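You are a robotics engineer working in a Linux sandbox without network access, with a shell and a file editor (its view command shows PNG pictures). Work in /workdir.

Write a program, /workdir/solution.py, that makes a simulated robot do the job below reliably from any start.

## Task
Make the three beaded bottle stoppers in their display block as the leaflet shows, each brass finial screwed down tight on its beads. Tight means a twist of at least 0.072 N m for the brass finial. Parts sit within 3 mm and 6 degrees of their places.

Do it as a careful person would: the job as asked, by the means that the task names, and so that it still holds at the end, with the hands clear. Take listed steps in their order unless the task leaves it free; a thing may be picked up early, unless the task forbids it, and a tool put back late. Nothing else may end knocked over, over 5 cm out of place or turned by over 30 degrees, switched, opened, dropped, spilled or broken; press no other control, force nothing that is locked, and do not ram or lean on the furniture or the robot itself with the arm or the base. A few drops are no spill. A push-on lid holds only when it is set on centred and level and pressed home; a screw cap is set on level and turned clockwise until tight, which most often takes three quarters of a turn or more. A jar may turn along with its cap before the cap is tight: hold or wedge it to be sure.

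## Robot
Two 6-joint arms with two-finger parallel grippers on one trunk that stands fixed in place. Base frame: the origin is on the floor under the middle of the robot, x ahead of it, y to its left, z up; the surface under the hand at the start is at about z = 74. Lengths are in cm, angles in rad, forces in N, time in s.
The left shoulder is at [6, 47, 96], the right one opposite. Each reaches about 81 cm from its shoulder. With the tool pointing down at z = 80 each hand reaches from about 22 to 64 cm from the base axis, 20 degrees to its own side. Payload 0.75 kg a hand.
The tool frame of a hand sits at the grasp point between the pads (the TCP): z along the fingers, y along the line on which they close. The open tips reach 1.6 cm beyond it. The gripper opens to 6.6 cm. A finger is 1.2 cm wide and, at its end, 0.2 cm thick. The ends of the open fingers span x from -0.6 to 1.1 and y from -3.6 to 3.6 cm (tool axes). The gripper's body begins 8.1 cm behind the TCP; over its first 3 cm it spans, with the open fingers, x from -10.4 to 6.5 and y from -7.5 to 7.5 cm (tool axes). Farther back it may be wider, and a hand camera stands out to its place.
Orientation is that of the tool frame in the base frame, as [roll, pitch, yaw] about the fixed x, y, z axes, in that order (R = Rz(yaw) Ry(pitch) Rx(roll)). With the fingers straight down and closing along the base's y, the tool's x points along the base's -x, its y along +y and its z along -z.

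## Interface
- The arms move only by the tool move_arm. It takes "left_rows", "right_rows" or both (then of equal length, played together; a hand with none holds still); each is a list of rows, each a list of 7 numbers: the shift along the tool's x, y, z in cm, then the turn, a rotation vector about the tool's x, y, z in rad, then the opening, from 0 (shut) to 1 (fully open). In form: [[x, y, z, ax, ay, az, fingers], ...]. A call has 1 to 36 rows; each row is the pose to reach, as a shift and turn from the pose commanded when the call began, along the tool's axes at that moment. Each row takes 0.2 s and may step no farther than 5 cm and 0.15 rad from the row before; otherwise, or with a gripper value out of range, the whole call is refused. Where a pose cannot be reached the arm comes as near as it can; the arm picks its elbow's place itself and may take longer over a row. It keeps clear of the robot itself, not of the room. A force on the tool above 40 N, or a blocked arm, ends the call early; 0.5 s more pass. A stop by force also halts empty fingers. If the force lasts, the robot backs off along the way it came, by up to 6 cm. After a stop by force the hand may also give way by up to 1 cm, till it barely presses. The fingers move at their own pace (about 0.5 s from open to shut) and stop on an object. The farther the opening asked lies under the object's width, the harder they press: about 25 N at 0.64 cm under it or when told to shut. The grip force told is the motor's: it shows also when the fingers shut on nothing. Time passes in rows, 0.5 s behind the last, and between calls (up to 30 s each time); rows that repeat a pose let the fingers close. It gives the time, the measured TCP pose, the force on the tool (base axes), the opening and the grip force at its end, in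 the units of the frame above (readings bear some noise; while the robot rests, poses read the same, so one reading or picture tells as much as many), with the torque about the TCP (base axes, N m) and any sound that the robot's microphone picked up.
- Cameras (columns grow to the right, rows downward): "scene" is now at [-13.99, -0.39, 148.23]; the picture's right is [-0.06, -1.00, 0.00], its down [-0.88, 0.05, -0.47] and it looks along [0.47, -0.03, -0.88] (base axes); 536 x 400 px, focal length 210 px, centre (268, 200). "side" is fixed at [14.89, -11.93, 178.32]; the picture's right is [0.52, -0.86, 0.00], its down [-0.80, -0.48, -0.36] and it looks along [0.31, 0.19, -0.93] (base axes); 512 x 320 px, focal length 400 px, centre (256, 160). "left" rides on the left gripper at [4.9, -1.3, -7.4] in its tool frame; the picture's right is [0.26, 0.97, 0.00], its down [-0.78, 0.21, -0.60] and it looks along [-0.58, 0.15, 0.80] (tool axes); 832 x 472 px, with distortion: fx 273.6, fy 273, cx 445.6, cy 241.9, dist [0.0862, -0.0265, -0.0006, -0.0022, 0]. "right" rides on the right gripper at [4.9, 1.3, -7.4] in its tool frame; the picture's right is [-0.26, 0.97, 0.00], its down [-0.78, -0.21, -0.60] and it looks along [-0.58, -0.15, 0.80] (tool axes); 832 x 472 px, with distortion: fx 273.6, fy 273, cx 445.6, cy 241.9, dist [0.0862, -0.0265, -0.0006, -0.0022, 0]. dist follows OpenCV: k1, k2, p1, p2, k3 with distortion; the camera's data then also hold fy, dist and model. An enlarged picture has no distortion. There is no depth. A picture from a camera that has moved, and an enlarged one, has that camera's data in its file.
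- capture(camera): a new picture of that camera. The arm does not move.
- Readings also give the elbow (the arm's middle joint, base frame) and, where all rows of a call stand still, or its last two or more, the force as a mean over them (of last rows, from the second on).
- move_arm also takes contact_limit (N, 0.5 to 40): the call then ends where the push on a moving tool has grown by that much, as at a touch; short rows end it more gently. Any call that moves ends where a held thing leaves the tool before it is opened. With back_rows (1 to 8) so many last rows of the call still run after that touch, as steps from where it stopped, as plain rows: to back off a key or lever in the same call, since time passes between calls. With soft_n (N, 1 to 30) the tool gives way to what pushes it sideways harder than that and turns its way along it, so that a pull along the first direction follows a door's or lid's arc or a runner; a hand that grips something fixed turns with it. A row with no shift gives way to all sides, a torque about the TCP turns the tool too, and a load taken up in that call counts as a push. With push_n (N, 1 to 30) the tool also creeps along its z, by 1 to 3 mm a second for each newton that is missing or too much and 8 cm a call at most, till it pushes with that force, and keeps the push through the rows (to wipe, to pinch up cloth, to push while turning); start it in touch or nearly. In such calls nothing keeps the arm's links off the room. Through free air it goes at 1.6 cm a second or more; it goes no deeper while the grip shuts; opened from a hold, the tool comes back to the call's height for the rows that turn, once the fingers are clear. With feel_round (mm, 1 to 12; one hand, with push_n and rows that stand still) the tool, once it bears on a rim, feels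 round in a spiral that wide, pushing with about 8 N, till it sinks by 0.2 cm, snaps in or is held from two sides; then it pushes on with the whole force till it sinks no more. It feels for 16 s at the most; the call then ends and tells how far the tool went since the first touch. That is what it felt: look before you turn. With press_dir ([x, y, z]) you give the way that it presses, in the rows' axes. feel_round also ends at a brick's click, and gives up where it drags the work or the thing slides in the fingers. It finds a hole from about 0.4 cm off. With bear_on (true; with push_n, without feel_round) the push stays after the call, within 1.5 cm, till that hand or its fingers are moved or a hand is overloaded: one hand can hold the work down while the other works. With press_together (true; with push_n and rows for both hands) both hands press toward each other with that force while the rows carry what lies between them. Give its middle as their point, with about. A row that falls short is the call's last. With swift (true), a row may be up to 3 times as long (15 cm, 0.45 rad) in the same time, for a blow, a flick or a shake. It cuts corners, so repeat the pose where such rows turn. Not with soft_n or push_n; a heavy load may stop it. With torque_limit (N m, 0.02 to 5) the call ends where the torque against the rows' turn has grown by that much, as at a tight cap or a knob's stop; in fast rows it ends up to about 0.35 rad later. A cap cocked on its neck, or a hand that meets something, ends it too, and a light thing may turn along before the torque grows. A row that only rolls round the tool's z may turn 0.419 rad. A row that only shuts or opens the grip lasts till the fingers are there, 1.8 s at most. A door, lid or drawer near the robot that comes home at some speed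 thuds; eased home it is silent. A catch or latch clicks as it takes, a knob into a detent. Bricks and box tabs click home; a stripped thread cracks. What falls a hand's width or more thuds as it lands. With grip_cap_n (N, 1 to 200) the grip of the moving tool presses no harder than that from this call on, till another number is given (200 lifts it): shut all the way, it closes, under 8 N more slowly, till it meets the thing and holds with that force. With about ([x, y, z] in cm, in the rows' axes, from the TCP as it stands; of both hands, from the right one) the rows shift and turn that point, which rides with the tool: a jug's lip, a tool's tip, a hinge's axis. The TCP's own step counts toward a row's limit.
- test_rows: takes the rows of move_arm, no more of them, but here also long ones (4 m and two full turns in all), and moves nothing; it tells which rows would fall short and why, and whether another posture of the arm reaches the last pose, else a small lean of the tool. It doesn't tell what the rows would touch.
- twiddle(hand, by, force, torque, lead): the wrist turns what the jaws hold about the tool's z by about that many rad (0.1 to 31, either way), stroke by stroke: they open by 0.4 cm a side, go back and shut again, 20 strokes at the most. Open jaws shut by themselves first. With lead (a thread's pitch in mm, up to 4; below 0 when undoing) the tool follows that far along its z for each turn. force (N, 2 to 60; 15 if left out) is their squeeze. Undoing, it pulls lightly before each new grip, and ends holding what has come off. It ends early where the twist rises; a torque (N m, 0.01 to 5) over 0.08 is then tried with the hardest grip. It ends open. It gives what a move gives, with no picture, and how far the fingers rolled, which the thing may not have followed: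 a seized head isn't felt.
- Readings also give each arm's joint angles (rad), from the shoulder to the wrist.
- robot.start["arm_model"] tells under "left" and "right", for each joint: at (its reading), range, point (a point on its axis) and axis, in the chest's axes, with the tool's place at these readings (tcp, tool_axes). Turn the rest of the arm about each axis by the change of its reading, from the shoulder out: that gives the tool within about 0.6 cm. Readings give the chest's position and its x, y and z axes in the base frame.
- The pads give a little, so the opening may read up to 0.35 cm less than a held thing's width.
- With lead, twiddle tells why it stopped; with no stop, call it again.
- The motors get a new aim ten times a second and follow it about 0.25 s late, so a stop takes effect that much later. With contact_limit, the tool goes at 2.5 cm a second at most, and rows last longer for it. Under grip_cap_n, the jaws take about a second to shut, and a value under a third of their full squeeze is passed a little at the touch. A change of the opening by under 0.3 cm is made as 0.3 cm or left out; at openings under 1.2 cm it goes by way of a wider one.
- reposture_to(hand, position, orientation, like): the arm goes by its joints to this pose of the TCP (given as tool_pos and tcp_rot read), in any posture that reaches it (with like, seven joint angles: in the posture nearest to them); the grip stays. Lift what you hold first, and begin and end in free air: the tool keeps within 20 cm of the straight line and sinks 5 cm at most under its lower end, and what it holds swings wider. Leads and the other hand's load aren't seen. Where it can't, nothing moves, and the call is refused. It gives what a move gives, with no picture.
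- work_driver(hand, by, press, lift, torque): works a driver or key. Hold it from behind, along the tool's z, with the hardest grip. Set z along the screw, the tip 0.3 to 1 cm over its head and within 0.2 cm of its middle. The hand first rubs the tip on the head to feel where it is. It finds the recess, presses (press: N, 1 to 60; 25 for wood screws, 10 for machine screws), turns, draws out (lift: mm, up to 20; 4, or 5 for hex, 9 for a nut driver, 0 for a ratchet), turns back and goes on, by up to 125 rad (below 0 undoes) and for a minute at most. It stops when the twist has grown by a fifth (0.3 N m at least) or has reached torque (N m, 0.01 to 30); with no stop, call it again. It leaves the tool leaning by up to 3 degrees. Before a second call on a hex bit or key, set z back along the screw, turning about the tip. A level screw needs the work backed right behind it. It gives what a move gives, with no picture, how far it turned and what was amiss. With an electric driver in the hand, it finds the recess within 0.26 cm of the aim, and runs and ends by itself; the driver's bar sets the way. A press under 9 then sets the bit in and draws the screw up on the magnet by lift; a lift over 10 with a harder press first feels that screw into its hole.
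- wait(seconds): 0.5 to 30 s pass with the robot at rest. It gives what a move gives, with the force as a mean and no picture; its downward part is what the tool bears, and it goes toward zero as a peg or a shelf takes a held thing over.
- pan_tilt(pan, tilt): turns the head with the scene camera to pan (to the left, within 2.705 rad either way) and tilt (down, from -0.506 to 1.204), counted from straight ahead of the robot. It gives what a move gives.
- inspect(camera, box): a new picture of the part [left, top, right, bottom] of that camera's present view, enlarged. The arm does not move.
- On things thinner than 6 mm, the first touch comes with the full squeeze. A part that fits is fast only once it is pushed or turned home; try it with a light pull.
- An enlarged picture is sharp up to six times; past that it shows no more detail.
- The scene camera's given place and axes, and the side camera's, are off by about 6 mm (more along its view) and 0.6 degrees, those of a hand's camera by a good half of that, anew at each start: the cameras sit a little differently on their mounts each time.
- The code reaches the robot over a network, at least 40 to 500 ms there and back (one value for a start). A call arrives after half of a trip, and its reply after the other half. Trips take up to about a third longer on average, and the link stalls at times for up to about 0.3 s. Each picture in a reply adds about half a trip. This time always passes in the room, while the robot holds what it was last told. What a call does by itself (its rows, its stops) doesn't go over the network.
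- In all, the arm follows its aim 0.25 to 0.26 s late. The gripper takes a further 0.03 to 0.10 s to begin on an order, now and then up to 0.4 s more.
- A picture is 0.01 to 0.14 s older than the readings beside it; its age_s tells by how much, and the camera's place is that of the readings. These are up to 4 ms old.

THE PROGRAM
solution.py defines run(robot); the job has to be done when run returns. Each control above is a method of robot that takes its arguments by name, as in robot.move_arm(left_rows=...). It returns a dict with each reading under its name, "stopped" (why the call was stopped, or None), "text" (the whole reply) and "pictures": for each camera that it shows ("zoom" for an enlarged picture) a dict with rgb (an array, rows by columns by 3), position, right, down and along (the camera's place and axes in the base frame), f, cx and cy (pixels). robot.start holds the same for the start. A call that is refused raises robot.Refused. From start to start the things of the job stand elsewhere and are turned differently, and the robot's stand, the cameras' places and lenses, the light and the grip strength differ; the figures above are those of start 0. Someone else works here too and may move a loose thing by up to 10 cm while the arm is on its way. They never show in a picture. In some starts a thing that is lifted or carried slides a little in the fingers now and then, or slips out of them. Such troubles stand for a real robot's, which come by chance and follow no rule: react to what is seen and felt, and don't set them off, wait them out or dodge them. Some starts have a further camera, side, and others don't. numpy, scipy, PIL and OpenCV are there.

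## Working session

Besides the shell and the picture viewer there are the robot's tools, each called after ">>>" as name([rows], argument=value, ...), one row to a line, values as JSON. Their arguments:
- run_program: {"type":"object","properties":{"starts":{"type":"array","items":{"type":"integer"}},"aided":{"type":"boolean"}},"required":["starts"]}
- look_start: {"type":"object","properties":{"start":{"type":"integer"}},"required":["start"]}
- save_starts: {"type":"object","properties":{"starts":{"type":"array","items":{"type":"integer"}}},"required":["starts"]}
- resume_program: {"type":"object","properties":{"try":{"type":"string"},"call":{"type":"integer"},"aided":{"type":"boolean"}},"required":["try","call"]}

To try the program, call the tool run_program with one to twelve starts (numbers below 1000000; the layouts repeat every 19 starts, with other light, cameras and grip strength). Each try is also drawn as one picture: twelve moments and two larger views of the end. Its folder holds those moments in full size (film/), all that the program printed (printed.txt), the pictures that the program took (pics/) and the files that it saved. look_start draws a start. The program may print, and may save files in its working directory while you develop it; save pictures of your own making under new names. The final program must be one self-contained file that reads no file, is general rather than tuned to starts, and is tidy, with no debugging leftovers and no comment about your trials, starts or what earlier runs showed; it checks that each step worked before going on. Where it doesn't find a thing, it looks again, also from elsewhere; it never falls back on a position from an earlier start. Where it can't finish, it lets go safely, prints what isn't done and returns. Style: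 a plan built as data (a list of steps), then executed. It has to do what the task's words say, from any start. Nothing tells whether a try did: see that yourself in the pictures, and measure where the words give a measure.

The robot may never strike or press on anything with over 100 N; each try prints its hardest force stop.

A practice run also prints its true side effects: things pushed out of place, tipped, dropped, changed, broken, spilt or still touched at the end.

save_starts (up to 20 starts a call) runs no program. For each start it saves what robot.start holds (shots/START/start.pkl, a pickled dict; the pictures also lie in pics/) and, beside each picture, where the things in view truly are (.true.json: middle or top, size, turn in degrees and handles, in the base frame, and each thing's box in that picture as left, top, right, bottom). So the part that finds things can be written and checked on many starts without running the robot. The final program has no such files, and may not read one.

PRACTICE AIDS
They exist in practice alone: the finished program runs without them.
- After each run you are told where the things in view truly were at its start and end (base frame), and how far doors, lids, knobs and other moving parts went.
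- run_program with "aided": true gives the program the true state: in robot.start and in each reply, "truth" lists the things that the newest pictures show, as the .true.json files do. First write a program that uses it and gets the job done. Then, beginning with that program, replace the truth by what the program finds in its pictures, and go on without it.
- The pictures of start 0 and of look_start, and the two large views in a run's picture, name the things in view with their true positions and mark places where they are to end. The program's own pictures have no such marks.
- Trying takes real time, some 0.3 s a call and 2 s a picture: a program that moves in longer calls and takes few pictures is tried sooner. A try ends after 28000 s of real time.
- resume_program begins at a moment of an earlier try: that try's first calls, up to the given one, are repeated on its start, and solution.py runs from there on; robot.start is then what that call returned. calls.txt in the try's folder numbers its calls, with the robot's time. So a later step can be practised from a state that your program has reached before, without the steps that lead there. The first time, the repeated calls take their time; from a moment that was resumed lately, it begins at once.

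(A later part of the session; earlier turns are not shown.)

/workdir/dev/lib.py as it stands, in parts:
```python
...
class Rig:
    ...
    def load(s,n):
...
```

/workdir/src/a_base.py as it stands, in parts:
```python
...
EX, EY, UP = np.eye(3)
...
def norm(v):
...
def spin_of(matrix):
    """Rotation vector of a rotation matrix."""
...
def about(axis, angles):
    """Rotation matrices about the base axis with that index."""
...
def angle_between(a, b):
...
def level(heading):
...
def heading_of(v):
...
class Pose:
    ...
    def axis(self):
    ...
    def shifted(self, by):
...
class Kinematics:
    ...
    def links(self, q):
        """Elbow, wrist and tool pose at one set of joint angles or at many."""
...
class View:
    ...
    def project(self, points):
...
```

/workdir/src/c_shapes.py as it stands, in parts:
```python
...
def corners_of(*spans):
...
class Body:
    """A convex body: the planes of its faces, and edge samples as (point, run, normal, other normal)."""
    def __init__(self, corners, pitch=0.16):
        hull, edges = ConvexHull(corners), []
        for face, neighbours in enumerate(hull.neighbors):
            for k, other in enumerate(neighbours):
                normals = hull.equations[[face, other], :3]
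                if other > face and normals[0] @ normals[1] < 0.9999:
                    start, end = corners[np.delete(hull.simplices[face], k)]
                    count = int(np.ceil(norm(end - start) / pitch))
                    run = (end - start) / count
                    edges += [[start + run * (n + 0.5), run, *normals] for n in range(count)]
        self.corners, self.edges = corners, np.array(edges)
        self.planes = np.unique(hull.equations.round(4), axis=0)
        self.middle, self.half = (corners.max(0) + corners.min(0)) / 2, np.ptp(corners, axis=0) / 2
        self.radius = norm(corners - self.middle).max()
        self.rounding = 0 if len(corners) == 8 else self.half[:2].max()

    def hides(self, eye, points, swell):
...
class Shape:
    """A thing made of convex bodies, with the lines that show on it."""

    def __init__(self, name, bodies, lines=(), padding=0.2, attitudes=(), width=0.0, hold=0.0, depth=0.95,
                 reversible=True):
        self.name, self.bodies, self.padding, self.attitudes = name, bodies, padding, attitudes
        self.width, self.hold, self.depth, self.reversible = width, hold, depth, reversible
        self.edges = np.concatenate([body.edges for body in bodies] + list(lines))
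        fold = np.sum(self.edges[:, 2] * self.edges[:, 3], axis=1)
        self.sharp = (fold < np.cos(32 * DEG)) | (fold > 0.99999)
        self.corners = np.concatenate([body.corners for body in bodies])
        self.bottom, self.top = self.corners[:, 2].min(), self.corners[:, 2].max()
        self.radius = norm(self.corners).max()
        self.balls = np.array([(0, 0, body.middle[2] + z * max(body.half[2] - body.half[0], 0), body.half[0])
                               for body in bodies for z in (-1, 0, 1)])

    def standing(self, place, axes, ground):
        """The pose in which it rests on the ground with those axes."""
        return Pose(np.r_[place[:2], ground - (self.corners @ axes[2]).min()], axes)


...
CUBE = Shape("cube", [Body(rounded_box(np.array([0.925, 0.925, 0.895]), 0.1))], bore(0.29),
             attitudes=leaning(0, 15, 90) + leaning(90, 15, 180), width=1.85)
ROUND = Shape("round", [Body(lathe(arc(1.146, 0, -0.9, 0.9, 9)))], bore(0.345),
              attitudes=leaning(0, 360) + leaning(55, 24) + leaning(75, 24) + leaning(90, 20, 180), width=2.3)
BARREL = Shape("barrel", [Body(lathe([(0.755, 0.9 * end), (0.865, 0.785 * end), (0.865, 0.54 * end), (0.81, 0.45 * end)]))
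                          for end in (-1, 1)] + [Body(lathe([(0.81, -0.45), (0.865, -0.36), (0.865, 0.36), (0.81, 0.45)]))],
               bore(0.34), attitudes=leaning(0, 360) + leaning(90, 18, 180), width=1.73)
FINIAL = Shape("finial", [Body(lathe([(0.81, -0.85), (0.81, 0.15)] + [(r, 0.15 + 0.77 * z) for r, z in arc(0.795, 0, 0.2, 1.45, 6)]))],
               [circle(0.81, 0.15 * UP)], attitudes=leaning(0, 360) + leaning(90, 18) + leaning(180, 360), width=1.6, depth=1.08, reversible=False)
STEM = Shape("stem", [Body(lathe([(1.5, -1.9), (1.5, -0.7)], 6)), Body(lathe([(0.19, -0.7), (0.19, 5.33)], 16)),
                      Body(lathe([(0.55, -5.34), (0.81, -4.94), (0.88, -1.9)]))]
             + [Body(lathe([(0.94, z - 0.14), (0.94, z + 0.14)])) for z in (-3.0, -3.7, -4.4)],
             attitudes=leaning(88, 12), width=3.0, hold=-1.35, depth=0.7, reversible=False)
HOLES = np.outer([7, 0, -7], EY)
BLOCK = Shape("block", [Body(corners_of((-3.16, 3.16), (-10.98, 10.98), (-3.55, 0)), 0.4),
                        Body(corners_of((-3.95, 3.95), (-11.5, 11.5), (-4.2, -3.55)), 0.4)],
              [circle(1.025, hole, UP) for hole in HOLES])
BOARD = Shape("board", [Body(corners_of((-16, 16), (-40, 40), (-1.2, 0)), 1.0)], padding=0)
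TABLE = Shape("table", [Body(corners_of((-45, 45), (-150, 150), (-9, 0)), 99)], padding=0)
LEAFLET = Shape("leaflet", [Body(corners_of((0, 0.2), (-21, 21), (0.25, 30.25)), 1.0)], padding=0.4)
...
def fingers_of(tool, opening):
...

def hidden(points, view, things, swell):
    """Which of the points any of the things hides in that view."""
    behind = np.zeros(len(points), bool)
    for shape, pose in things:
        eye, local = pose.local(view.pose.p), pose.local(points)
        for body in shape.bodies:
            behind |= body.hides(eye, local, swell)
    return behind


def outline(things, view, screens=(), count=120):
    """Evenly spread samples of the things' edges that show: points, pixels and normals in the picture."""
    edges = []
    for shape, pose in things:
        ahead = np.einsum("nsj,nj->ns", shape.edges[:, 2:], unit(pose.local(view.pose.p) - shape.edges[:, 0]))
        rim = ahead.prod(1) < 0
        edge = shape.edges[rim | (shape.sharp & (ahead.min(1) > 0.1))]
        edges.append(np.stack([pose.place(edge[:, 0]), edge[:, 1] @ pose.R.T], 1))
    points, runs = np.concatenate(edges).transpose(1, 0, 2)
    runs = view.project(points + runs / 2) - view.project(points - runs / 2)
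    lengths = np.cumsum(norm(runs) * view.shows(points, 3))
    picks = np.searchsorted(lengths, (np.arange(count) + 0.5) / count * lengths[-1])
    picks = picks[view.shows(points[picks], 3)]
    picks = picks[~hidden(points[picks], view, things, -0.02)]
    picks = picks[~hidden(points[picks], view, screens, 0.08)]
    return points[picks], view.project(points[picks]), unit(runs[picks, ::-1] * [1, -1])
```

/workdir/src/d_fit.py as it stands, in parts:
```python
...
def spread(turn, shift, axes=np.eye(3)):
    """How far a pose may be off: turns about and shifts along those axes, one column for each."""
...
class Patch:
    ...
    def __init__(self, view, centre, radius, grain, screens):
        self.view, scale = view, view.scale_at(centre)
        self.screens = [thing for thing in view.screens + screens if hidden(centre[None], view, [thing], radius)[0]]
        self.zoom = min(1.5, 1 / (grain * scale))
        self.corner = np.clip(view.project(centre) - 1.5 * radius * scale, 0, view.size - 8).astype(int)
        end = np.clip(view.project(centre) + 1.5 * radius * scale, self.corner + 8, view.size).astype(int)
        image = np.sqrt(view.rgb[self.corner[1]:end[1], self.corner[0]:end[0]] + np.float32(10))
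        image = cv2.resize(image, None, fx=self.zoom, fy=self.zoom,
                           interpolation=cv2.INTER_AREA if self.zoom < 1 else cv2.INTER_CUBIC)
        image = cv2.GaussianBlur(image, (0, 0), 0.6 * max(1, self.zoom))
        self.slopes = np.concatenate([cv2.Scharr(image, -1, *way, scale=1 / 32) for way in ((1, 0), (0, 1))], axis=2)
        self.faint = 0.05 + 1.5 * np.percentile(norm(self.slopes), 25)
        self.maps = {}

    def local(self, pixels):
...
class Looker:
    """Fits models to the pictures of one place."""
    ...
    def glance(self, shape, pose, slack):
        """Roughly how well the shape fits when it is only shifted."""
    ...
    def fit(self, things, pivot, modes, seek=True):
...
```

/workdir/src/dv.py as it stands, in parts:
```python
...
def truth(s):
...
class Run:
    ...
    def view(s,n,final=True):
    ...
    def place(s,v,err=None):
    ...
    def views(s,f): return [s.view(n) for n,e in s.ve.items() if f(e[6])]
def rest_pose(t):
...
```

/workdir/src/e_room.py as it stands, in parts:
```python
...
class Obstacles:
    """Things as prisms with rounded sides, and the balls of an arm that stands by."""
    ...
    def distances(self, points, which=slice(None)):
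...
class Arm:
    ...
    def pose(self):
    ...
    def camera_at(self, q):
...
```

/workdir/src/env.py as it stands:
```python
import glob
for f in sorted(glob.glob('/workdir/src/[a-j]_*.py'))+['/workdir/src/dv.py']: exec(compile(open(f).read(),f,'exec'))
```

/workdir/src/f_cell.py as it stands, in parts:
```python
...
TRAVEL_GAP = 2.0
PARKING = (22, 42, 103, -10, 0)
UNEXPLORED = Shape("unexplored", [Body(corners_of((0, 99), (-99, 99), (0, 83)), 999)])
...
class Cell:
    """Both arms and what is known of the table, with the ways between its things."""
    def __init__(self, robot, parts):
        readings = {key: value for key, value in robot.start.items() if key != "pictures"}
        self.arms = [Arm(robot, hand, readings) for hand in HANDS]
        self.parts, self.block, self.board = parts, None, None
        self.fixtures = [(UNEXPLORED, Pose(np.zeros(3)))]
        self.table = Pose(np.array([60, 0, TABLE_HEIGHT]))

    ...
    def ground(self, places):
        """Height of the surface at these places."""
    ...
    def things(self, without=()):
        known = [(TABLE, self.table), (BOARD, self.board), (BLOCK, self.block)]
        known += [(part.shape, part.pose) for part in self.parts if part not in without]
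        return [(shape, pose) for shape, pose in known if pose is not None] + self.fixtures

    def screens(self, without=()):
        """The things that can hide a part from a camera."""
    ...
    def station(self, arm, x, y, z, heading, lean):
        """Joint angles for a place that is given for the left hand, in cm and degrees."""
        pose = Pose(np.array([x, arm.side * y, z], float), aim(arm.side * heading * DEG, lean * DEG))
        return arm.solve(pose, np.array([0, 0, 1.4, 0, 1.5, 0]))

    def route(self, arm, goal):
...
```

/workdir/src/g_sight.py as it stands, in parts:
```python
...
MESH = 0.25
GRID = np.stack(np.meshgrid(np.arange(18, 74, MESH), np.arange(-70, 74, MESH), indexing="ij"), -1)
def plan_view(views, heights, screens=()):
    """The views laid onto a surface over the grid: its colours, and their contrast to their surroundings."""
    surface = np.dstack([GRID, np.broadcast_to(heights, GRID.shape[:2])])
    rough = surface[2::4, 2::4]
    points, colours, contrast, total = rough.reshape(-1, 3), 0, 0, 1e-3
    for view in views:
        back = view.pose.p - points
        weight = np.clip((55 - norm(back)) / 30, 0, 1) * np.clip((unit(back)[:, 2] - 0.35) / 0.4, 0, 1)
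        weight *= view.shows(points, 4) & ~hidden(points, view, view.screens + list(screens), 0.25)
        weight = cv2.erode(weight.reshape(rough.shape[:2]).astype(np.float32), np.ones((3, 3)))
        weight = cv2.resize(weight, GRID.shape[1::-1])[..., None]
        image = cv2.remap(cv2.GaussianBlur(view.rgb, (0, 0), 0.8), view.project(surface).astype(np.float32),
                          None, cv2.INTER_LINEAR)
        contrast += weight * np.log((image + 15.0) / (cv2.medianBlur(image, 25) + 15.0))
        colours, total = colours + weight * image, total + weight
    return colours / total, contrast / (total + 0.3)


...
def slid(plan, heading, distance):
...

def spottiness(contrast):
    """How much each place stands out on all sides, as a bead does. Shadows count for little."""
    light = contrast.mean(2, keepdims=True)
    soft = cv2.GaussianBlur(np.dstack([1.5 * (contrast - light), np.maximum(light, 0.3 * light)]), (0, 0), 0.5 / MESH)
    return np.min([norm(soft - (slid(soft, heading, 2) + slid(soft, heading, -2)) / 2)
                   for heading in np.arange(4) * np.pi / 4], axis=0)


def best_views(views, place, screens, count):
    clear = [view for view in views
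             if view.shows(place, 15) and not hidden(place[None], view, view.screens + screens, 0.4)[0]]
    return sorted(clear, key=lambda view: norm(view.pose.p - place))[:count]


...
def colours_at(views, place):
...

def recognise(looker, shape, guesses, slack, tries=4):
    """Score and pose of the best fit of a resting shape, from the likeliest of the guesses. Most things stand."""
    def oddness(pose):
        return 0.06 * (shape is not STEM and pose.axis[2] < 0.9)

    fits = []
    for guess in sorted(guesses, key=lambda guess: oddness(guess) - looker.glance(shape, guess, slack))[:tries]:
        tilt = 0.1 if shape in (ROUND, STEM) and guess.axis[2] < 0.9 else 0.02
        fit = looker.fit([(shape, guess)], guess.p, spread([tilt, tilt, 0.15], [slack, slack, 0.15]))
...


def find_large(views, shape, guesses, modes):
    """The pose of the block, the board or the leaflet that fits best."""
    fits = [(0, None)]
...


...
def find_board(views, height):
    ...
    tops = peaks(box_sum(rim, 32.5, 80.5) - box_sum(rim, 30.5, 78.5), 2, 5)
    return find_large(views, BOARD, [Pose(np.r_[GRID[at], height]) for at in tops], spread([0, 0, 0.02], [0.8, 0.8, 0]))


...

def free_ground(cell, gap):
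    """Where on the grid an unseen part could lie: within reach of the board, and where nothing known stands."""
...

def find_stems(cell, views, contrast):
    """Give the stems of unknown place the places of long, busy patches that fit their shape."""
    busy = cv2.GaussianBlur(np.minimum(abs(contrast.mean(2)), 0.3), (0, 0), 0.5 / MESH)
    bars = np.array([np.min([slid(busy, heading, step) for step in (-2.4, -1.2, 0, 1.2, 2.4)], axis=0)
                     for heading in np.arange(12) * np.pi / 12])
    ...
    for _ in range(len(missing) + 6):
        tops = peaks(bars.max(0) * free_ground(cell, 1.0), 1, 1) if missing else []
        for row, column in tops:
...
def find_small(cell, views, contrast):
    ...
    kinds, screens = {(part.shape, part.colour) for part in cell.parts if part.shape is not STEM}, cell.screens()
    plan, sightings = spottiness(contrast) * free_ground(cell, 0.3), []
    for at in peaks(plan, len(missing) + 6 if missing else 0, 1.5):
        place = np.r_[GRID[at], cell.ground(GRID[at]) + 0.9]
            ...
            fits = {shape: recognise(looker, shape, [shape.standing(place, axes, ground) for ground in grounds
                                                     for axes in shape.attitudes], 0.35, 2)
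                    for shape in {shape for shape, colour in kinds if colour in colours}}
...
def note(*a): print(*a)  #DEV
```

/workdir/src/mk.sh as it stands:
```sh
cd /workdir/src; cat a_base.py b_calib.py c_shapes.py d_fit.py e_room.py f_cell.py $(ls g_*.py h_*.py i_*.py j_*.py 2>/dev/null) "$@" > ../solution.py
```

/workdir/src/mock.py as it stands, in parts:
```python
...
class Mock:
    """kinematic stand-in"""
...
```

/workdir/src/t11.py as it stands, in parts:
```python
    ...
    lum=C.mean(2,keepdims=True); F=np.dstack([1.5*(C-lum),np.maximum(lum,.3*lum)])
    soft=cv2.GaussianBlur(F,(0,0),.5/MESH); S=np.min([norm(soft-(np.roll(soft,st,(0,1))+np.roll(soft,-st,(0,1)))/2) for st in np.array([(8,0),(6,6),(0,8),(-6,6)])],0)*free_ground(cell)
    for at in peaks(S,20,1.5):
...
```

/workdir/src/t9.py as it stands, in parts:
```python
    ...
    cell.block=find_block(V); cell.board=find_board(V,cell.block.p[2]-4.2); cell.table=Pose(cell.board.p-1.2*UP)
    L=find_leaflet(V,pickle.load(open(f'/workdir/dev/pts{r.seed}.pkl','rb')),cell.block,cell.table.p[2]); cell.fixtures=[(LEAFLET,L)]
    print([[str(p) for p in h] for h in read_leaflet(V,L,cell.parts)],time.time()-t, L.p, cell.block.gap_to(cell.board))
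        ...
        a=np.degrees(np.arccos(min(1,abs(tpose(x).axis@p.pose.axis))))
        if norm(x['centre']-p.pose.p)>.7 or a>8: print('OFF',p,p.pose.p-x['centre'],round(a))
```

View /workdir/pics/a.png

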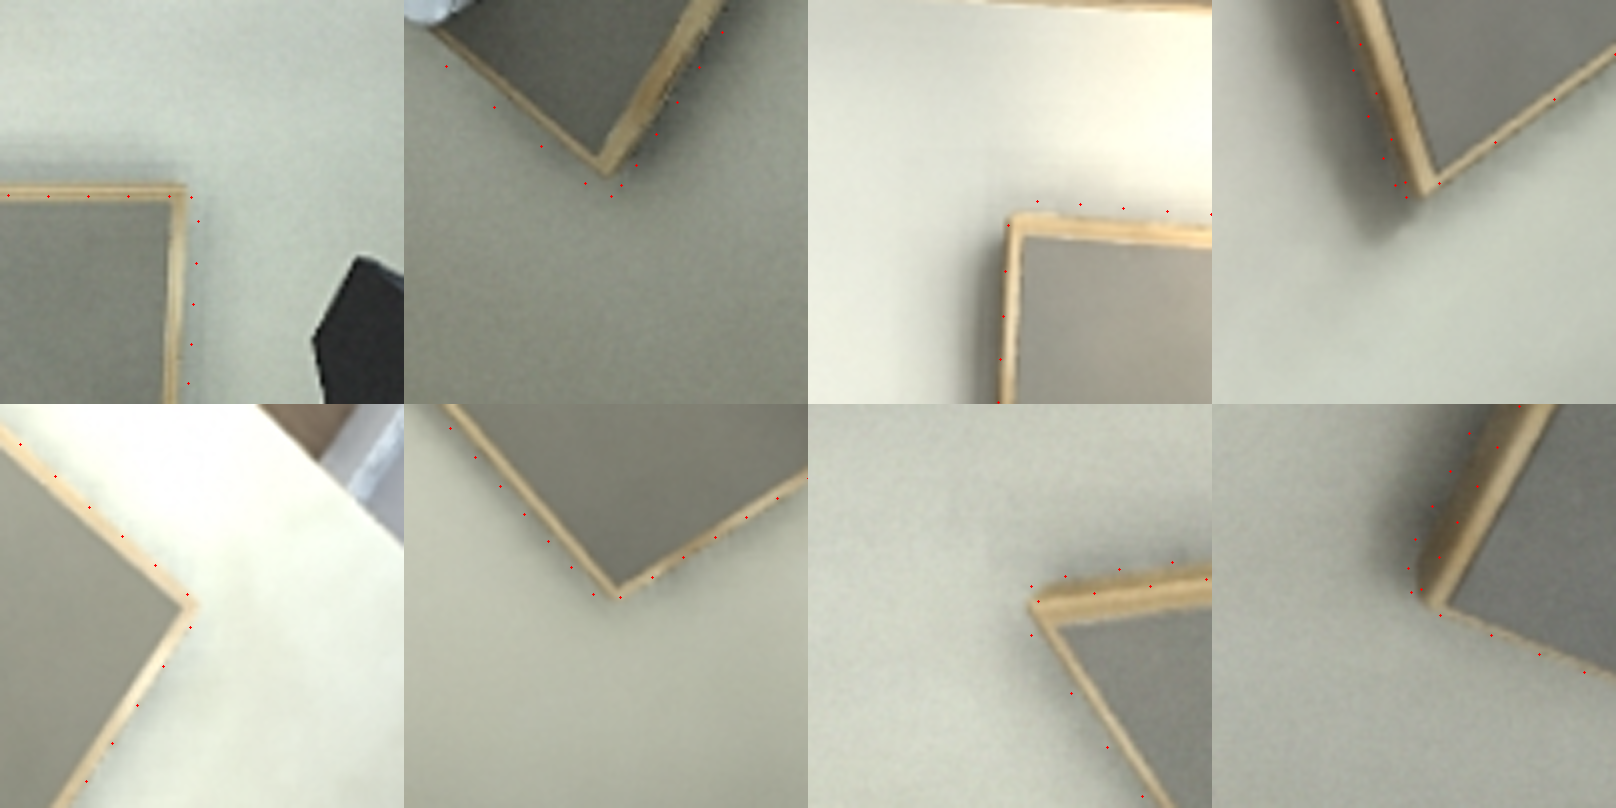

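```bash
cd /workdir/src; python3 - <<'E'
s=open('c_shapes.py').read()
s=s.replace('''BOARD = Shape("board", [Body(corners_of((-16, 16), (-40, 40), (-1.2, 0)), 1.0)], padding=0)''','''BOARD = Shape("board", [Body(corners_of((-16, 16), (-40, 40), (-1.2, -0.2)), 1.0),
                        Body(corners_of((-15.6, 15.6), (-39.6, 39.6), (-0.2, 0)), 1.0)], padding=0)''')
open('c_shapes.py','w').write(s)
s=open('g_sight.py').read()
s=s.replace('''    return find_large(views, BOARD, [Pose(np.r_[GRID[at], height]) for at in tops], spread([0, 0, 0.02], [0.8, 0.8, 0]))
''','''    guesses = [Pose(np.r_[GRID[at], height]) for at in tops]
    board = find_large(views, BOARD, guesses, spread([0.005, 0.005, 0.02], [0.8, 0.8, 0.2]))
    note(np.degrees(spin_of(board.R)), board.p[2] - height)  #DEV
    return Pose(np.r_[board.p[:2], height], about(2, heading_of(board.R[:, 0])))
''')
s=s.replace('''    busy = cv2.GaussianBlur(np.minimum(abs(contrast.mean(2)), 0.3), (0, 0), 0.5 / MESH)
''','''    busy = cv2.GaussianBlur(np.minimum(standing_out(contrast.mean(2, keepdims=True), 0.25, 1.25), 0.15), (0, 0), 0.6 / MESH)
''')
a=s.index('def spottiness'); b=s.index('def best_views')
s=s[:a]+'''def standing_out(plan, blur, distance):
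    """How much each place differs from those at a distance, in the direction in which it differs least."""
    soft = np.atleast_3d(cv2.GaussianBlur(plan, (0, 0), blur / MESH))
    return np.min([norm(soft - (slid(soft, heading, distance) + slid(soft, heading, -distance)) / 2)
                   for heading in np.arange(8) * np.pi / 8], axis=0)


'''+s[b:]
s=s.replace('''    plan, sightings = spottiness(contrast) * free_ground(cell, 0.3), []
''','''    light = contrast.mean(2, keepdims=True)
    shadeless = np.dstack([1.5 * (contrast - light), np.maximum(light, 0.3 * light)])
    plan, sightings = standing_out(shadeless, 0.5, 2.0) * free_ground(cell), []
''')
a=s.index('def free_ground'); b=s.index('def find_stems')
s=s[:a]+'''def free_ground(cell):
    """Where on the grid an unseen part could lie: near the board, where nothing known stands."""
    spots = np.dstack([GRID, cell.ground(GRID) + 0.9])
    free = np.all(abs(cell.board.local(spots)[..., :2] - [3, 0]) < [23, 54], axis=-1)
    free &= (cell.leaflet.local(spots)[..., 0] < -1) | (abs(cell.leaflet.local(spots)[..., 1]) > 24)
    free[free] = Obstacles(cell.screens(), []).distances(spots[free]).min(0) > 0.5
    return free & np.all([norm(spots - hole) > 1.8 for hole in cell.block.place(HOLES)], axis=0)


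'''+s[b:]
s=s.replace("free_ground(cell, 1.0)","free_ground(cell)")
s=s.replace("return 0.06 * (shape is not STEM and pose.axis[2] < 0.9)","return 0.08 * (shape is not STEM and pose.axis[2] < 0.9)")
open('g_sight.py','w').write(s)
s=open('f_cell.py').read()
s=s.replace("self.parts, self.block, self.board = parts, None, None","self.parts, self.block, self.board, self.leaflet = parts, None, None, None")
s=s.replace("(BLOCK, self.block)]\n        known +=","(BLOCK, self.block), (LEAFLET, self.leaflet)]\n        known +=")
open('f_cell.py','w').write(s)
s=open('t9.py').read()
s=s.replace("cell.fixtures=[(LEAFLET,L)]","cell.fixtures=[]; cell.leaflet=L").replace("x['centre']-p.pose.p)>.7","x['centre']-p.pose.p)>.95")
open('t9.py','w').write(s)
E
(python3 t9.py 19 20 26 > /tmp/a.txt &  python3 t9.py 28 31 36 > /tmp/b.txt; wait); cat /tmp/a.txt /tmp/b.txt | grep -v "^cube\|^round\|^barrel\|^block\|^leaf\|^spot" | sed 's/^\[\[.*\]\]//' | cut -c1-150
```

```text
== 022_start19
board [0, np.float64(0.78), np.float64(0.52)]
[ 0.13  0.09 -0.43] 0.0025702551484130254
 8.420672416687012 [66.    3.17 74.14] [ 0.    0.    0.   -6.49 -0.06 -4.2 ]
stem? [ 49.25 -18.75  76.33] 0.58 [ 51.7  -18.18  76.34] [ 1.   -0.01  0.01]
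stem? [ 49.   -31.    76.33] 0.52 [ 51.67 -30.57  76.3 ] [ 1.   -0.01  0.02]
stem? [ 49.   -24.75  76.33] 0.56 [ 51.65 -24.38  76.29] [ 1. -0. -0.]
25.25931668281555
== 022_start20
board [0, np.float64(0.71), np.float64(0.4)]
[-0.    0.07  0.48] 0.010528731920160794
 9.534385442733765 [66.12  7.55 74.23] [ 0.    0.   -0.   -6.49  0.03 -4.2 ]
stem? [ 50.75 -13.    76.41] 0.65 [ 51.92 -13.72  76.47] [1.   0.01 0.  ]
stem? [ 51.   -19.25  76.41] 0.55 [ 52.11 -19.93  76.44] [ 1.   -0.    0.03]
stem? [50.   -6.75 76.41] 0.6 [51.89 -7.54 76.51] [1.   0.01 0.01]
26.834714651107788
OFF blue round [-0.5   0.3  -0.22] 84
== 022_start26
board [0, np.float64(0.76), np.float64(0.54)]
[-0.03 -0.15  0.51] -0.0339229283590754
 8.982906103134155 [66.94 -3.24 74.49] [ 0.    0.    0.   -6.44 -0.06 -4.2 ]
stem? [ 49.5  -24.25  76.65] 0.58 [ 52.12 -23.8   76.6 ] [1.   0.01 0.  ]
stem? [ 49.5  -30.5   76.65] 0.57 [ 52.21 -30.    76.53] [1.   0.01 0.  ]
stem? [51.   -9.25 80.85] 0.2 [49.56 -9.31 80.8 ] [-0.99 -0.05  0.13]
stem? [ 49.75 -18.    76.65] 0.56 [ 52.08 -17.62  76.63] [1.   0.01 0.01]
28.783352613449097
== 022_start28
board [0, np.float64(0.68), np.float64(0.5)]
[0.34 0.31 0.53] 0.11165479734621897
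 9.270373582839966 [ 58.19 -17.33  74.  ] [ 0.    0.    0.   -6.54 -0.2  -4.2 ]
stem? [ 44.   -29.5   76.31] 0.56 [ 46.84 -28.95  76.1 ] [1.   0.01 0.01]
stem? [ 44.   -23.25  76.31] 0.57 [ 46.67 -22.76  76.25] [ 1.    0.01 -0.  ]
stem? [ 45.   -13.25  80.51] 0.18 [ 45.63 -10.54  80.67] [ 0.19  0.97 -0.12]
stem? [ 44.75 -35.75  76.31] 0.55 [ 46.88 -35.16  76.09] [1.   0.02 0.  ]
27.416785717010498
OFF teal cube [-0.63  0.13 -0.03] 89
OFF blue round [-0.57  0.17  0.  ] 77
== 022_start31
board [0, np.float64(0.7), np.float64(0.21)]
[-0.06 -0.16 -0.4 ] 0.025372989482320918
 9.21773624420166 [66.61 16.93 73.88] [ 0.    0.    0.   -6.54  0.12 -4.2 ]
stem? [ 49.5  -11.    76.46] 0.59 [ 52.17 -10.5   76.43] [ 1.   -0.01  0.02]
stem? [49.75  1.5  76.46] 0.61 [52.14  1.83 76.6 ] [ 1. -0.  0.]
stem? [50.   30.75 80.66] 0.19 [49.48 30.13 80.68] [-0.73  0.56  0.39]
stem? [43.75 61.   76.46] 0.24 [40.26 60.59 76.37] [-0.97 -0.23  0.06]
stem? [51.   29.   80.66] 0.21 [50.57 27.36 80.64] [-0.14 -0.99  0.03]
stem? [49.75 -4.75 76.46] 0.58 [52.18 -4.34 76.52] [ 1.   -0.01  0.02]
30.72522473335266
OFF white round [ 0.27 -0.02  0.15] 74
== 022_start36
board [0, np.float64(0.7), np.float64(0.47)]
[-0.08 -0.02  0.51] 0.027623771979904177
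 9.29920506477356 [64.86 -5.31 74.62] [ 0.    0.   -0.   -6.51 -0.02 -4.2 ]
stem? [ 50.   -17.25  76.73] 0.6 [ 52.22 -17.54  76.77] [1.   0.02 0.01]
stem? [ 51.25 -23.    76.73] 0.55 [ 52.36 -23.72  76.73] [1.   0.01 0.03]
stem? [ 50.   -29.75  76.73] 0.55 [ 52.38 -29.93  76.71] [1.   0.01 0.01]
30.112592458724976
```

```bash
cd /workdir/src; python3 - <<'E'
s=open('g_sight.py').read()
s=s.replace('''    board = find_large(views, BOARD, guesses, spread([0.005, 0.005, 0.02], [0.8, 0.8, 0.2]))
    note(np.degrees(spin_of(board.R)), board.p[2] - height)  #DEV
    return Pose(np.r_[board.p[:2], height], about(2, heading_of(board.R[:, 0])))
''','''    return find_large(views, BOARD, guesses, spread([0, 0, 0.02], [0.8, 0.8, 0]))
''')
open('g_sight.py','w').write(s)
E
cat > t13.py <<'E'
exec(open('/workdir/src/env.py').read())
rng=np.random.default_rng(0)
for n in sorted(os.listdir('/workdir/runs')):
    if not n.startswith('022') or (len(sys.argv)>1 and n[-2:] not in sys.argv[1:]): continue
    r=Run(n); block,board,table,L,_=pickle.load(open(f'/workdir/dev/plan{r.seed}.pkl','rb')); off=block.p-2.1*UP-[x['centre'] for x in truth(r.seed) if 'block' in x['name']][0]
    V=r.views(lambda t:t!='survey')
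    for name in ('cube','round','barrel','finial'):
        W=[v for v in V if name in v.tag[1]['name']][:4]; out=[]
        if not W: continue
        S,P=rest_pose(W[0].tag[1]); P=P.shifted(off); g=block.p[2]-4.2 if P.p[2]>75.5 else block.p[2]-5.4
        f=Looker([v for v in V if name in v.tag[1]['name']],P.p,2).fit([(S,P)],P.p,spread(.05,.3)); P=f.motion@P
        for v in W:
            p=P.p+rng.normal(size=3)*.15; t=time.time(); lk=Looker([v],p,2.0); F={s.name:recognise(lk,s,[s.standing(p,a,g) for a in s.attitudes],.3) for s in (CUBE,ROUND,BARREL,FINIAL)}
            sc,Q=F[name]; out.append('%.2f(%.2f) t%.0f e%.2f %s'%(sc,max(F[k][0] for k in F if k!=name),np.degrees(np.arccos(min(1,Q.axis[2]))),norm(Q.p-P.p),'' if W[0].tag[1]['name'].split()[0] in colours_at([v],Q.p) else 'COLOUR'))
        print(r.seed,W[0].tag[1]['name'][:12].ljust(12),' | '.join(out),'%.1fs'%(time.time()-t))
E
(python3 t13.py 19 20 26 > /tmp/a.txt &  python3 t13.py 28 31 36 > /tmp/b.txt; wait); cat /tmp/a.txt /tmp/b.txt
```

```text
19 teal cube be 0.86(0.39) t1 e0.11  | 0.84(0.42) t1 e0.20  | 0.82(0.51) t1 e0.32  | 0.85(0.36) t1 e0.11  0.6s
19 white round  0.83(0.41) t0 e0.12  | 0.83(0.48) t0 e0.06  | 0.60(0.57) t72 e0.10  | 0.81(0.51) t0 e0.03  0.6s
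19 teal barrel  0.77(0.67) t0 e0.13  | 0.76(0.68) t0 e0.25  | 0.69(0.81) t0 e0.19 COLOUR | 0.81(0.66) t0 e0.17  0.6s
19 brass finial 0.75(0.34) t1 e0.20  | 0.81(0.38) t1 e0.11  | 0.88(0.42) t3 e0.21  | 0.76(0.36) t0 e0.06  0.5s
20 purple cube  0.83(0.42) t1 e0.07  | 0.85(0.38) t2 e0.13  | 0.80(0.44) t1 e0.03  | 0.67(0.41) t1 e0.26  0.6s
20 white round  0.78(0.43) t1 e0.08  | 0.85(0.48) t0 e0.06  | 0.54(0.33) t71 e0.06  | 0.79(0.52) t0 e0.03  0.6s
20 pink barrel  0.58(0.64) t0 e0.10  | 0.80(0.58) t0 e0.16  | 0.70(0.70) t0 e0.14  | 0.82(0.50) t0 e0.15  0.6s
20 brass finial 0.77(0.31) t0 e0.20  | 0.82(0.39) t1 e0.13  | 0.89(0.39) t1 e0.22  | 0.80(0.40) t0 e0.06  0.7s
26 teal cube be 0.87(0.35) t0 e0.09  | 0.71(0.44) t92 e0.09  | 0.84(0.50) t3 e0.23  | 0.84(0.43) t1 e0.20  0.7s
26 white round  0.80(0.41) t1 e0.14  | 0.83(0.48) t0 e0.07  | 0.58(0.32) t76 e0.06  | 0.79(0.52) t0 e0.10  0.7s
26 pink barrel  0.77(0.59) t0 e0.18  | 0.81(0.57) t0 e0.22  | 0.63(0.69) t1 e0.11  | 0.80(0.58) t0 e0.13  0.7s
26 brass finial 0.79(0.38) t1 e0.02  | 0.78(0.37) t0 e0.08  | 0.82(0.44) t2 e0.16  | 0.77(0.34) t1 e0.13  0.7s
28 pink cube be 0.83(0.36) t1 e0.03  | 0.85(0.44) t1 e0.15  | 0.84(0.45) t1 e0.25  | 0.84(0.37) t1 e0.16  0.7s
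28 white round  0.52(0.45) t40 e0.05  | 0.80(0.55) t1 e0.03  | 0.60(0.33) t75 e0.06  | 0.78(0.47) t1 e0.03  0.7s
28 teal barrel  0.05(0.19) t0 e0.55 COLOUR | 0.03(0.24) t0 e0.21 COLOUR | 0.02(0.10) t0 e0.27 COLOUR | 0.03(0.08) t0 e0.26 COLOUR 0.6s
28 brass finial 0.86(0.34) t1 e0.09  | 0.78(0.39) t1 e0.01  | 0.87(0.34) t3 e0.22  | 0.67(0.37) t1 e0.07  0.7s
31 pink cube be 0.83(0.31) t1 e0.16  | 0.52(0.42) t3 e0.07  | 0.71(0.33) t2 e0.08  | 0.83(0.32) t2 e0.10  0.7s
31 yellow round 0.74(0.43) t1 e0.03  | 0.79(0.56) t0 e0.09  | 0.65(0.62) t71 e0.09  | 0.85(0.54) t0 e0.02  0.7s
31 pink barrel  0.76(0.63) t0 e0.03  | 0.81(0.60) t0 e0.13  | 0.81(0.57) t0 e0.18  | 0.79(0.54) t0 e0.03  0.6s
31 brass finial 0.78(0.38) t1 e0.12  | 0.80(0.42) t1 e0.09  | 0.87(0.43) t4 e0.26  | 0.74(0.38) t2 e0.24  0.7s
36 purple cube  0.81(0.43) t0 e0.06  | 0.86(0.36) t1 e0.05  | 0.80(0.47) t1 e0.13  | 0.83(0.39) t1 e0.20  0.8s
36 yellow round 0.06(0.06) t0 e0.82 COLOUR | 0.04(0.05) t0 e0.59 COLOUR | 0.03(0.10) t0 e0.15 COLOUR | 0.07(0.09) t0 e0.30 COLOUR 0.7s
36 teal barrel  0.64(0.67) t2 e0.17  | 0.74(0.55) t0 e0.10  | 0.76(0.69) t0 e0.07  | 0.72(0.64) t1 e0.08  0.7s
36 brass finial 0.84(0.45) t1 e0.14  | 0.81(0.35) t2 e0.06  | 0.71(0.37) t1 e0.34  | 0.73(0.32) t2 e0.16  0.6s
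```

```bash
cd /workdir/src; cat > t14.py <<'E'
exec(open('/workdir/src/env.py').read())
from mock import Mock
cell=Cell(Mock(0,globals()),[]); a=cell.arms[0]; print(np.degrees(a.kinematics.limits).T)
for P in [(22,42,103,-10,0),(26,40,104,-45,30),(28,42,106,-50,30),(30,44,104,-55,25),(30,44,102,-55,35),(32,46,104,-60,30),(53,17,96,-100,15),(57,28,96,-95,15)]:
    q=cell.station(a,*P); e,w,T=a.kinematics.links(q); v=a.lens; v.pose=a.camera_at(q); sc=fingers_of(T,6.6)
    pts=np.array([(52,y,z) for y in (-6,8,28) for z in (80,89)]+[(57,-11,87),(47,-11,87),(59,1,76),(59,11,76),(61,17,76)])
    print(P,np.degrees(q).round(),w,v.pose.p,v.project(pts).round().astype(int).tolist(),hidden(pts,v,sc,.2)*1)
E
python3 t14.py; ls /workdir/runs/022_start19 /workdir/runs/022_start19/film
```

```text
[[-175. -104.    2. -175. -105. -175.]
 [ 175.   70.  178.  175.  126.  175.]]
(22, 42, 103, -10, 0) [-17. -37. 128.   0.  89.  -7.] [ 22.    42.   122.97] [ 17.02  41.54 110.42] [[99, 286], [31, 339], [204, 291], [152, 345], [343, 297], [321, 349], [35, 347], [-20, 295], [194, 300], [256, 302], [294, 311]] [1 1 1 1 0 0 1 1 1 1 1]
(26, 40, 104, -45, 30) [  0. -45. 135. -22.  69.  49.] [ 18.94  47.06 121.3 ] [ 19.49  44.64 108.01] [[348, 215], [337, 252], [395, 203], [385, 244], [487, 179], [483, 229], [343, 254], [304, 236], [396, 210], [430, 202], [458, 201]] [1 1 0 0 0 0 0 1 0 0 0]
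(28, 42, 106, -50, 30) [ 10. -39. 129. -26.  76.  63.] [ 21.58  49.65 123.3 ] [ 21.92  47.19 110.01] [[359, 212], [348, 247], [401, 197], [391, 236], [486, 166], [482, 214], [356, 250], [317, 233], [404, 205], [436, 195], [463, 192]] [0 0 0 0 0 0 0 1 0 0 0]
(30, 44, 104, -55, 25) [ 12. -31. 126. -24.  76.  71.] [ 25.16  50.91 122.1 ] [ 24.62  49.39 108.68] [[360, 245], [349, 280], [398, 228], [389, 268], [478, 193], [475, 241], [358, 283], [319, 268], [405, 235], [435, 223], [461, 220]] [0 0 0 0 0 0 0 1 0 0 0]
(30, 44, 102, -55, 35) [ 20. -32. 134. -36.  72.  85.] [ 23.43  53.38 118.36] [ 24.21  49.96 105.31] [[367, 210], [357, 246], [405, 196], [396, 238], [488, 165], [482, 219], [367, 247], [328, 233], [412, 201], [442, 191], [470, 188]] [0 0 0 0 0 0 0 1 0 0 0]
(32, 46, 104, -60, 30) [ 20. -25. 124. -30.  78.  86.] [ 27.01  54.65 121.3 ] [ 26.92  52.17 108.01] [[373, 228], [364, 262], [407, 211], [398, 250], [480, 172], [475, 223], [374, 265], [336, 251], [416, 218], [444, 205], [470, 200]] [0 0 0 0 0 0 0 1 0 0 0]
(53, 17, 96, -100, 15) [-27.  40.  49. -14.  86.  73.] [ 53.9   22.09 115.29] [ 52.84  23.71 101.92] [[433, 252], [426, 315], [439, 164], [430, 237], [469, -283], [464, -502], [464, 320], [388, 313], [495, 198], [518, 118], [569, 41]] [0 0 0 0 0 0 0 0 0 0 0]
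(57, 28, 96, -95, 15) [-15.  38.  53. -15.  86.  81.] [ 57.45  33.15 115.29] [ 56.26  34.67 101.92] [[388, 285], [375, 342], [388, 230], [371, 296], [386, 32], [349, 97], [410, 343], [346, 336], [439, 247], [450, 200], [477, 163]] [0 0 0 0 0 0 0 0 0 0 0]
/workdir/runs/022_start19:
calls.txt
film
film.png
pics
printed.txt
solution.py
spy.pkl

/workdir/runs/022_start19/film:
00_0s.png
01_23s.png
02_42s.png
03_65s.png
04_83s.png
05_106s.png
06_151s.png
07_200s.png
08_241s.png
09_303s.png
10_367s.png
11_441s.png
```

```bash
cd /workdir/src; python3 - <<'E'
import re
s=open('c_shapes.py').read()
s=s.replace('''def hidden(points, view, things, swell):
    """Which of the points any of the things hides in that view."""''','''def hidden(points, camera, things, swell):
    """Which of the points any of the things hides from a camera at that pose."""''')
s=s.replace("pose.local(view.pose.p), pose.local(points)","pose.local(camera.p), pose.local(points)")
s=s.replace("hidden(points[picks], view, ","hidden(points[picks], view.pose, ")
s=s.replace("        self.rounding = 0 if len(corners) == 8 else self.half[:2].max()\n","        widest = norm((corners - self.middle)[:, :2]).max()\n        self.rounding = widest if widest < 1.2 * self.half[:2].min() else 0\n")
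s=s.replace('''    """A thing made of convex bodies, with the lines that show on it."""

    def __init__(self, name, bodies, lines=(), padding=0.2, attitudes=(), width=0.0, hold=0.0, depth=0.95,
                 reversible=True):
        self.name, self.bodies, self.padding, self.attitudes = name, bodies, padding, attitudes
        self.width, self.hold, self.depth, self.reversible = width, hold, depth, reversible
''','''    """A thing made of convex bodies, with the lines that show on it.

    A part also has the attitudes in which it rests, the height of its seat over the block, and its grip:
    the width, the height on the part, and how far beyond the TCP that height is held.
    """

    def __init__(self, name, bodies, lines=(), padding=0.2, attitudes=(), seat=0.0, width=0.0, hold=0.0, depth=0.95,
                 reversible=True):
        self.name, self.bodies, self.padding, self.attitudes, self.seat = name, bodies, padding, attitudes, seat
        self.width, self.hold, self.depth, self.reversible = width, hold, depth, reversible
''')
s=s.replace("width=1.85)","seat=2.3, width=1.85)").replace("width=2.3)","seat=4.1, width=2.3)").replace("width=1.73)","seat=5.9, width=1.73)").replace("width=1.6,","seat=7.65, width=1.6,").replace("width=3.0,","seat=2.1, width=3.0,")
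open('c_shapes.py','w').write(s)
s=open('d_fit.py').read()
s=s.replace("hidden(centre[None], view, [thing]","hidden(centre[None], view.pose, [thing]")
open('d_fit.py','w').write(s)
s=open('g_sight.py').read()
s=s.replace("hidden(points, view, ","hidden(points, view.pose, ").replace("hidden(place[None], view, ","hidden(place[None], view.pose, ")
a=s.index('def recognise'); b=s.index('def find_large')
s=s[:a]+'''def rested(shape, pose, within):
    """The pose stood up or laid level if it is within that angle of it, and with its y axis level."""
    axes = pose.R @ about(0, np.pi) if shape.reversible and pose.axis[2] < 0 else pose.R
    tilt = angle_between(axes[:, 2], UP)
    square = np.round(tilt / (np.pi / 2)) * np.pi / 2
    tilt = square if abs(tilt - square) < within and shape is not STEM else tilt
    heading = heading_of(axes[:, 2]) if 0 < tilt < np.pi else heading_of(axes[:, 0]) * (shape is CUBE)
    return Pose(pose.p, about(2, heading) @ about(1, tilt))


def recognise(looker, shape, guesses, slack, tries):
    """Score and pose of the best fit of a resting shape, from the likeliest of the guesses. Most things stand."""
    def standing(pose):
        return pose.axis[2] > 0.9

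    guesses, fits = sorted(guesses, key=lambda guess: -looker.glance(shape, guess, slack)), []
    for guess in list(filter(standing, guesses))[:2] + list(itertools.filterfalse(standing, guesses))[:tries]:
        tilt = 0.1 if shape in (ROUND, STEM) and not standing(guess) else 0.02
        fit = looker.fit([(shape, guess)], guess.p, spread([tilt, tilt, 0.15], [slack, slack, 0.15]))
        pose = rested(shape, fit.motion @ guess, 0.15)
        doubt = 0.08 * (shape is not STEM and not standing(guess)) + 0.5 * max(abs(pose.p[2] - guess.p[2]) - 0.3, 0)
        fits.append((fit.score - doubt, pose))
    return max(fits, key=lambda fit: fit[0])


'''+s[b:]
s=s.replace("for axes in shape.attitudes], 0.35, 2)","for axes in shape.attitudes], 0.35, 2)")
open('g_sight.py','w').write(s)
s=open('f_cell.py').read()
s=s.replace("PARKING = (22, 42, 103, -10, 0)","PARKING = (30, 44, 104, -52, 30)\nEASY_JOINTS = np.array([0, 0, 1.4, 0, 1.5, 0])")
s=s.replace("np.array([0, 0, 1.4, 0, 1.5, 0]))\n","EASY_JOINTS)\n") if "EASY_JOINTS)" not in s else s
s=s.replace("EASY_JOINTS = EASY_JOINTS)","EASY_JOINTS = np.array([0, 0, 1.4, 0, 1.5, 0])")
open('f_cell.py','w').write(s)
s=open('t13.py').read()
s=s.replace("for a in s.attitudes],.3)","for a in s.attitudes],.3,4)").replace("for s in (CUBE,ROUND,BARREL,FINIAL)}","for s in {'cube':(CUBE,BARREL),'round':(ROUND,BARREL,FINIAL),'barrel':(BARREL,CUBE,ROUND),'finial':(FINIAL,ROUND)}[name]}")
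open('t13.py','w').write(s)
E
grep -n "EASY" f_cell.py; (python3 t13.py 19 20 26 > /tmp/a.txt &  python3 t13.py 28 31 36 > /tmp/b.txt; wait); cat /tmp/a.txt /tmp/b.txt | grep "round\|barrel"
```

```text
7:EASY_JOINTS = np.array([0, 0, 1.4, 0, 1.5, 0])
59:        return arm.solve(pose, EASY_JOINTS)
19 white round  0.83(0.35) t0 e0.12  | 0.83(0.35) t0 e0.06  | 0.77(0.57) t0 e0.11  | 0.81(0.44) t0 e0.03  0.5s
19 teal barrel  0.77(0.55) t0 e0.13  | 0.76(0.58) t0 e0.25  | 0.69(0.35) t0 e0.19 COLOUR | 0.81(0.55) t0 e0.17  0.5s
20 white round  0.78(0.39) t0 e0.08  | 0.85(0.42) t0 e0.06  | 0.77(0.33) t0 e0.13  | 0.79(0.35) t0 e0.03  0.5s
20 pink barrel  0.58(0.57) t0 e0.10  | 0.80(0.58) t0 e0.16  | 0.70(0.33) t0 e0.14  | 0.82(0.50) t0 e0.15  0.5s
26 white round  0.80(0.32) t0 e0.14  | 0.83(0.36) t0 e0.07  | 0.70(0.29) t0 e0.07  | 0.79(0.43) t0 e0.10  0.6s
26 pink barrel  0.77(0.59) t0 e0.18  | 0.81(0.57) t0 e0.22  | 0.63(0.40) t0 e0.11  | 0.80(0.58) t0 e0.13  0.7s
28 white round  0.61(0.27) t0 e0.06  | 0.80(0.37) t0 e0.03  | 0.67(0.30) t0 e0.06  | 0.78(0.39) t0 e0.03  0.6s
28 teal barrel  0.05(0.19) t0 e0.55 COLOUR | 0.03(0.24) t0 e0.21 COLOUR | 0.02(0.10) t0 e0.27 COLOUR | 0.03(0.08) t0 e0.26 COLOUR 0.5s
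31 yellow round 0.74(0.37) t0 e0.03  | 0.79(0.39) t0 e0.09  | 0.79(0.62) t0 e0.03  | 0.85(0.37) t0 e0.02  0.6s
31 pink barrel  0.76(0.59) t0 e0.03  | 0.81(0.60) t0 e0.13  | 0.81(0.57) t0 e0.18  | 0.79(0.55) t0 e0.03  0.6s
36 yellow round 0.06(0.04) t0 e0.82 COLOUR | 0.04(0.02) t0 e0.59 COLOUR | 0.03(0.10) t0 e0.15 COLOUR | 0.07(0.08) t0 e0.30 COLOUR 0.5s
36 teal barrel  0.64(0.49) t0 e0.17  | 0.74(0.55) t0 e0.10  | 0.76(0.42) t0 e0.07  | 0.72(0.53) t0 e0.08  0.4s
```

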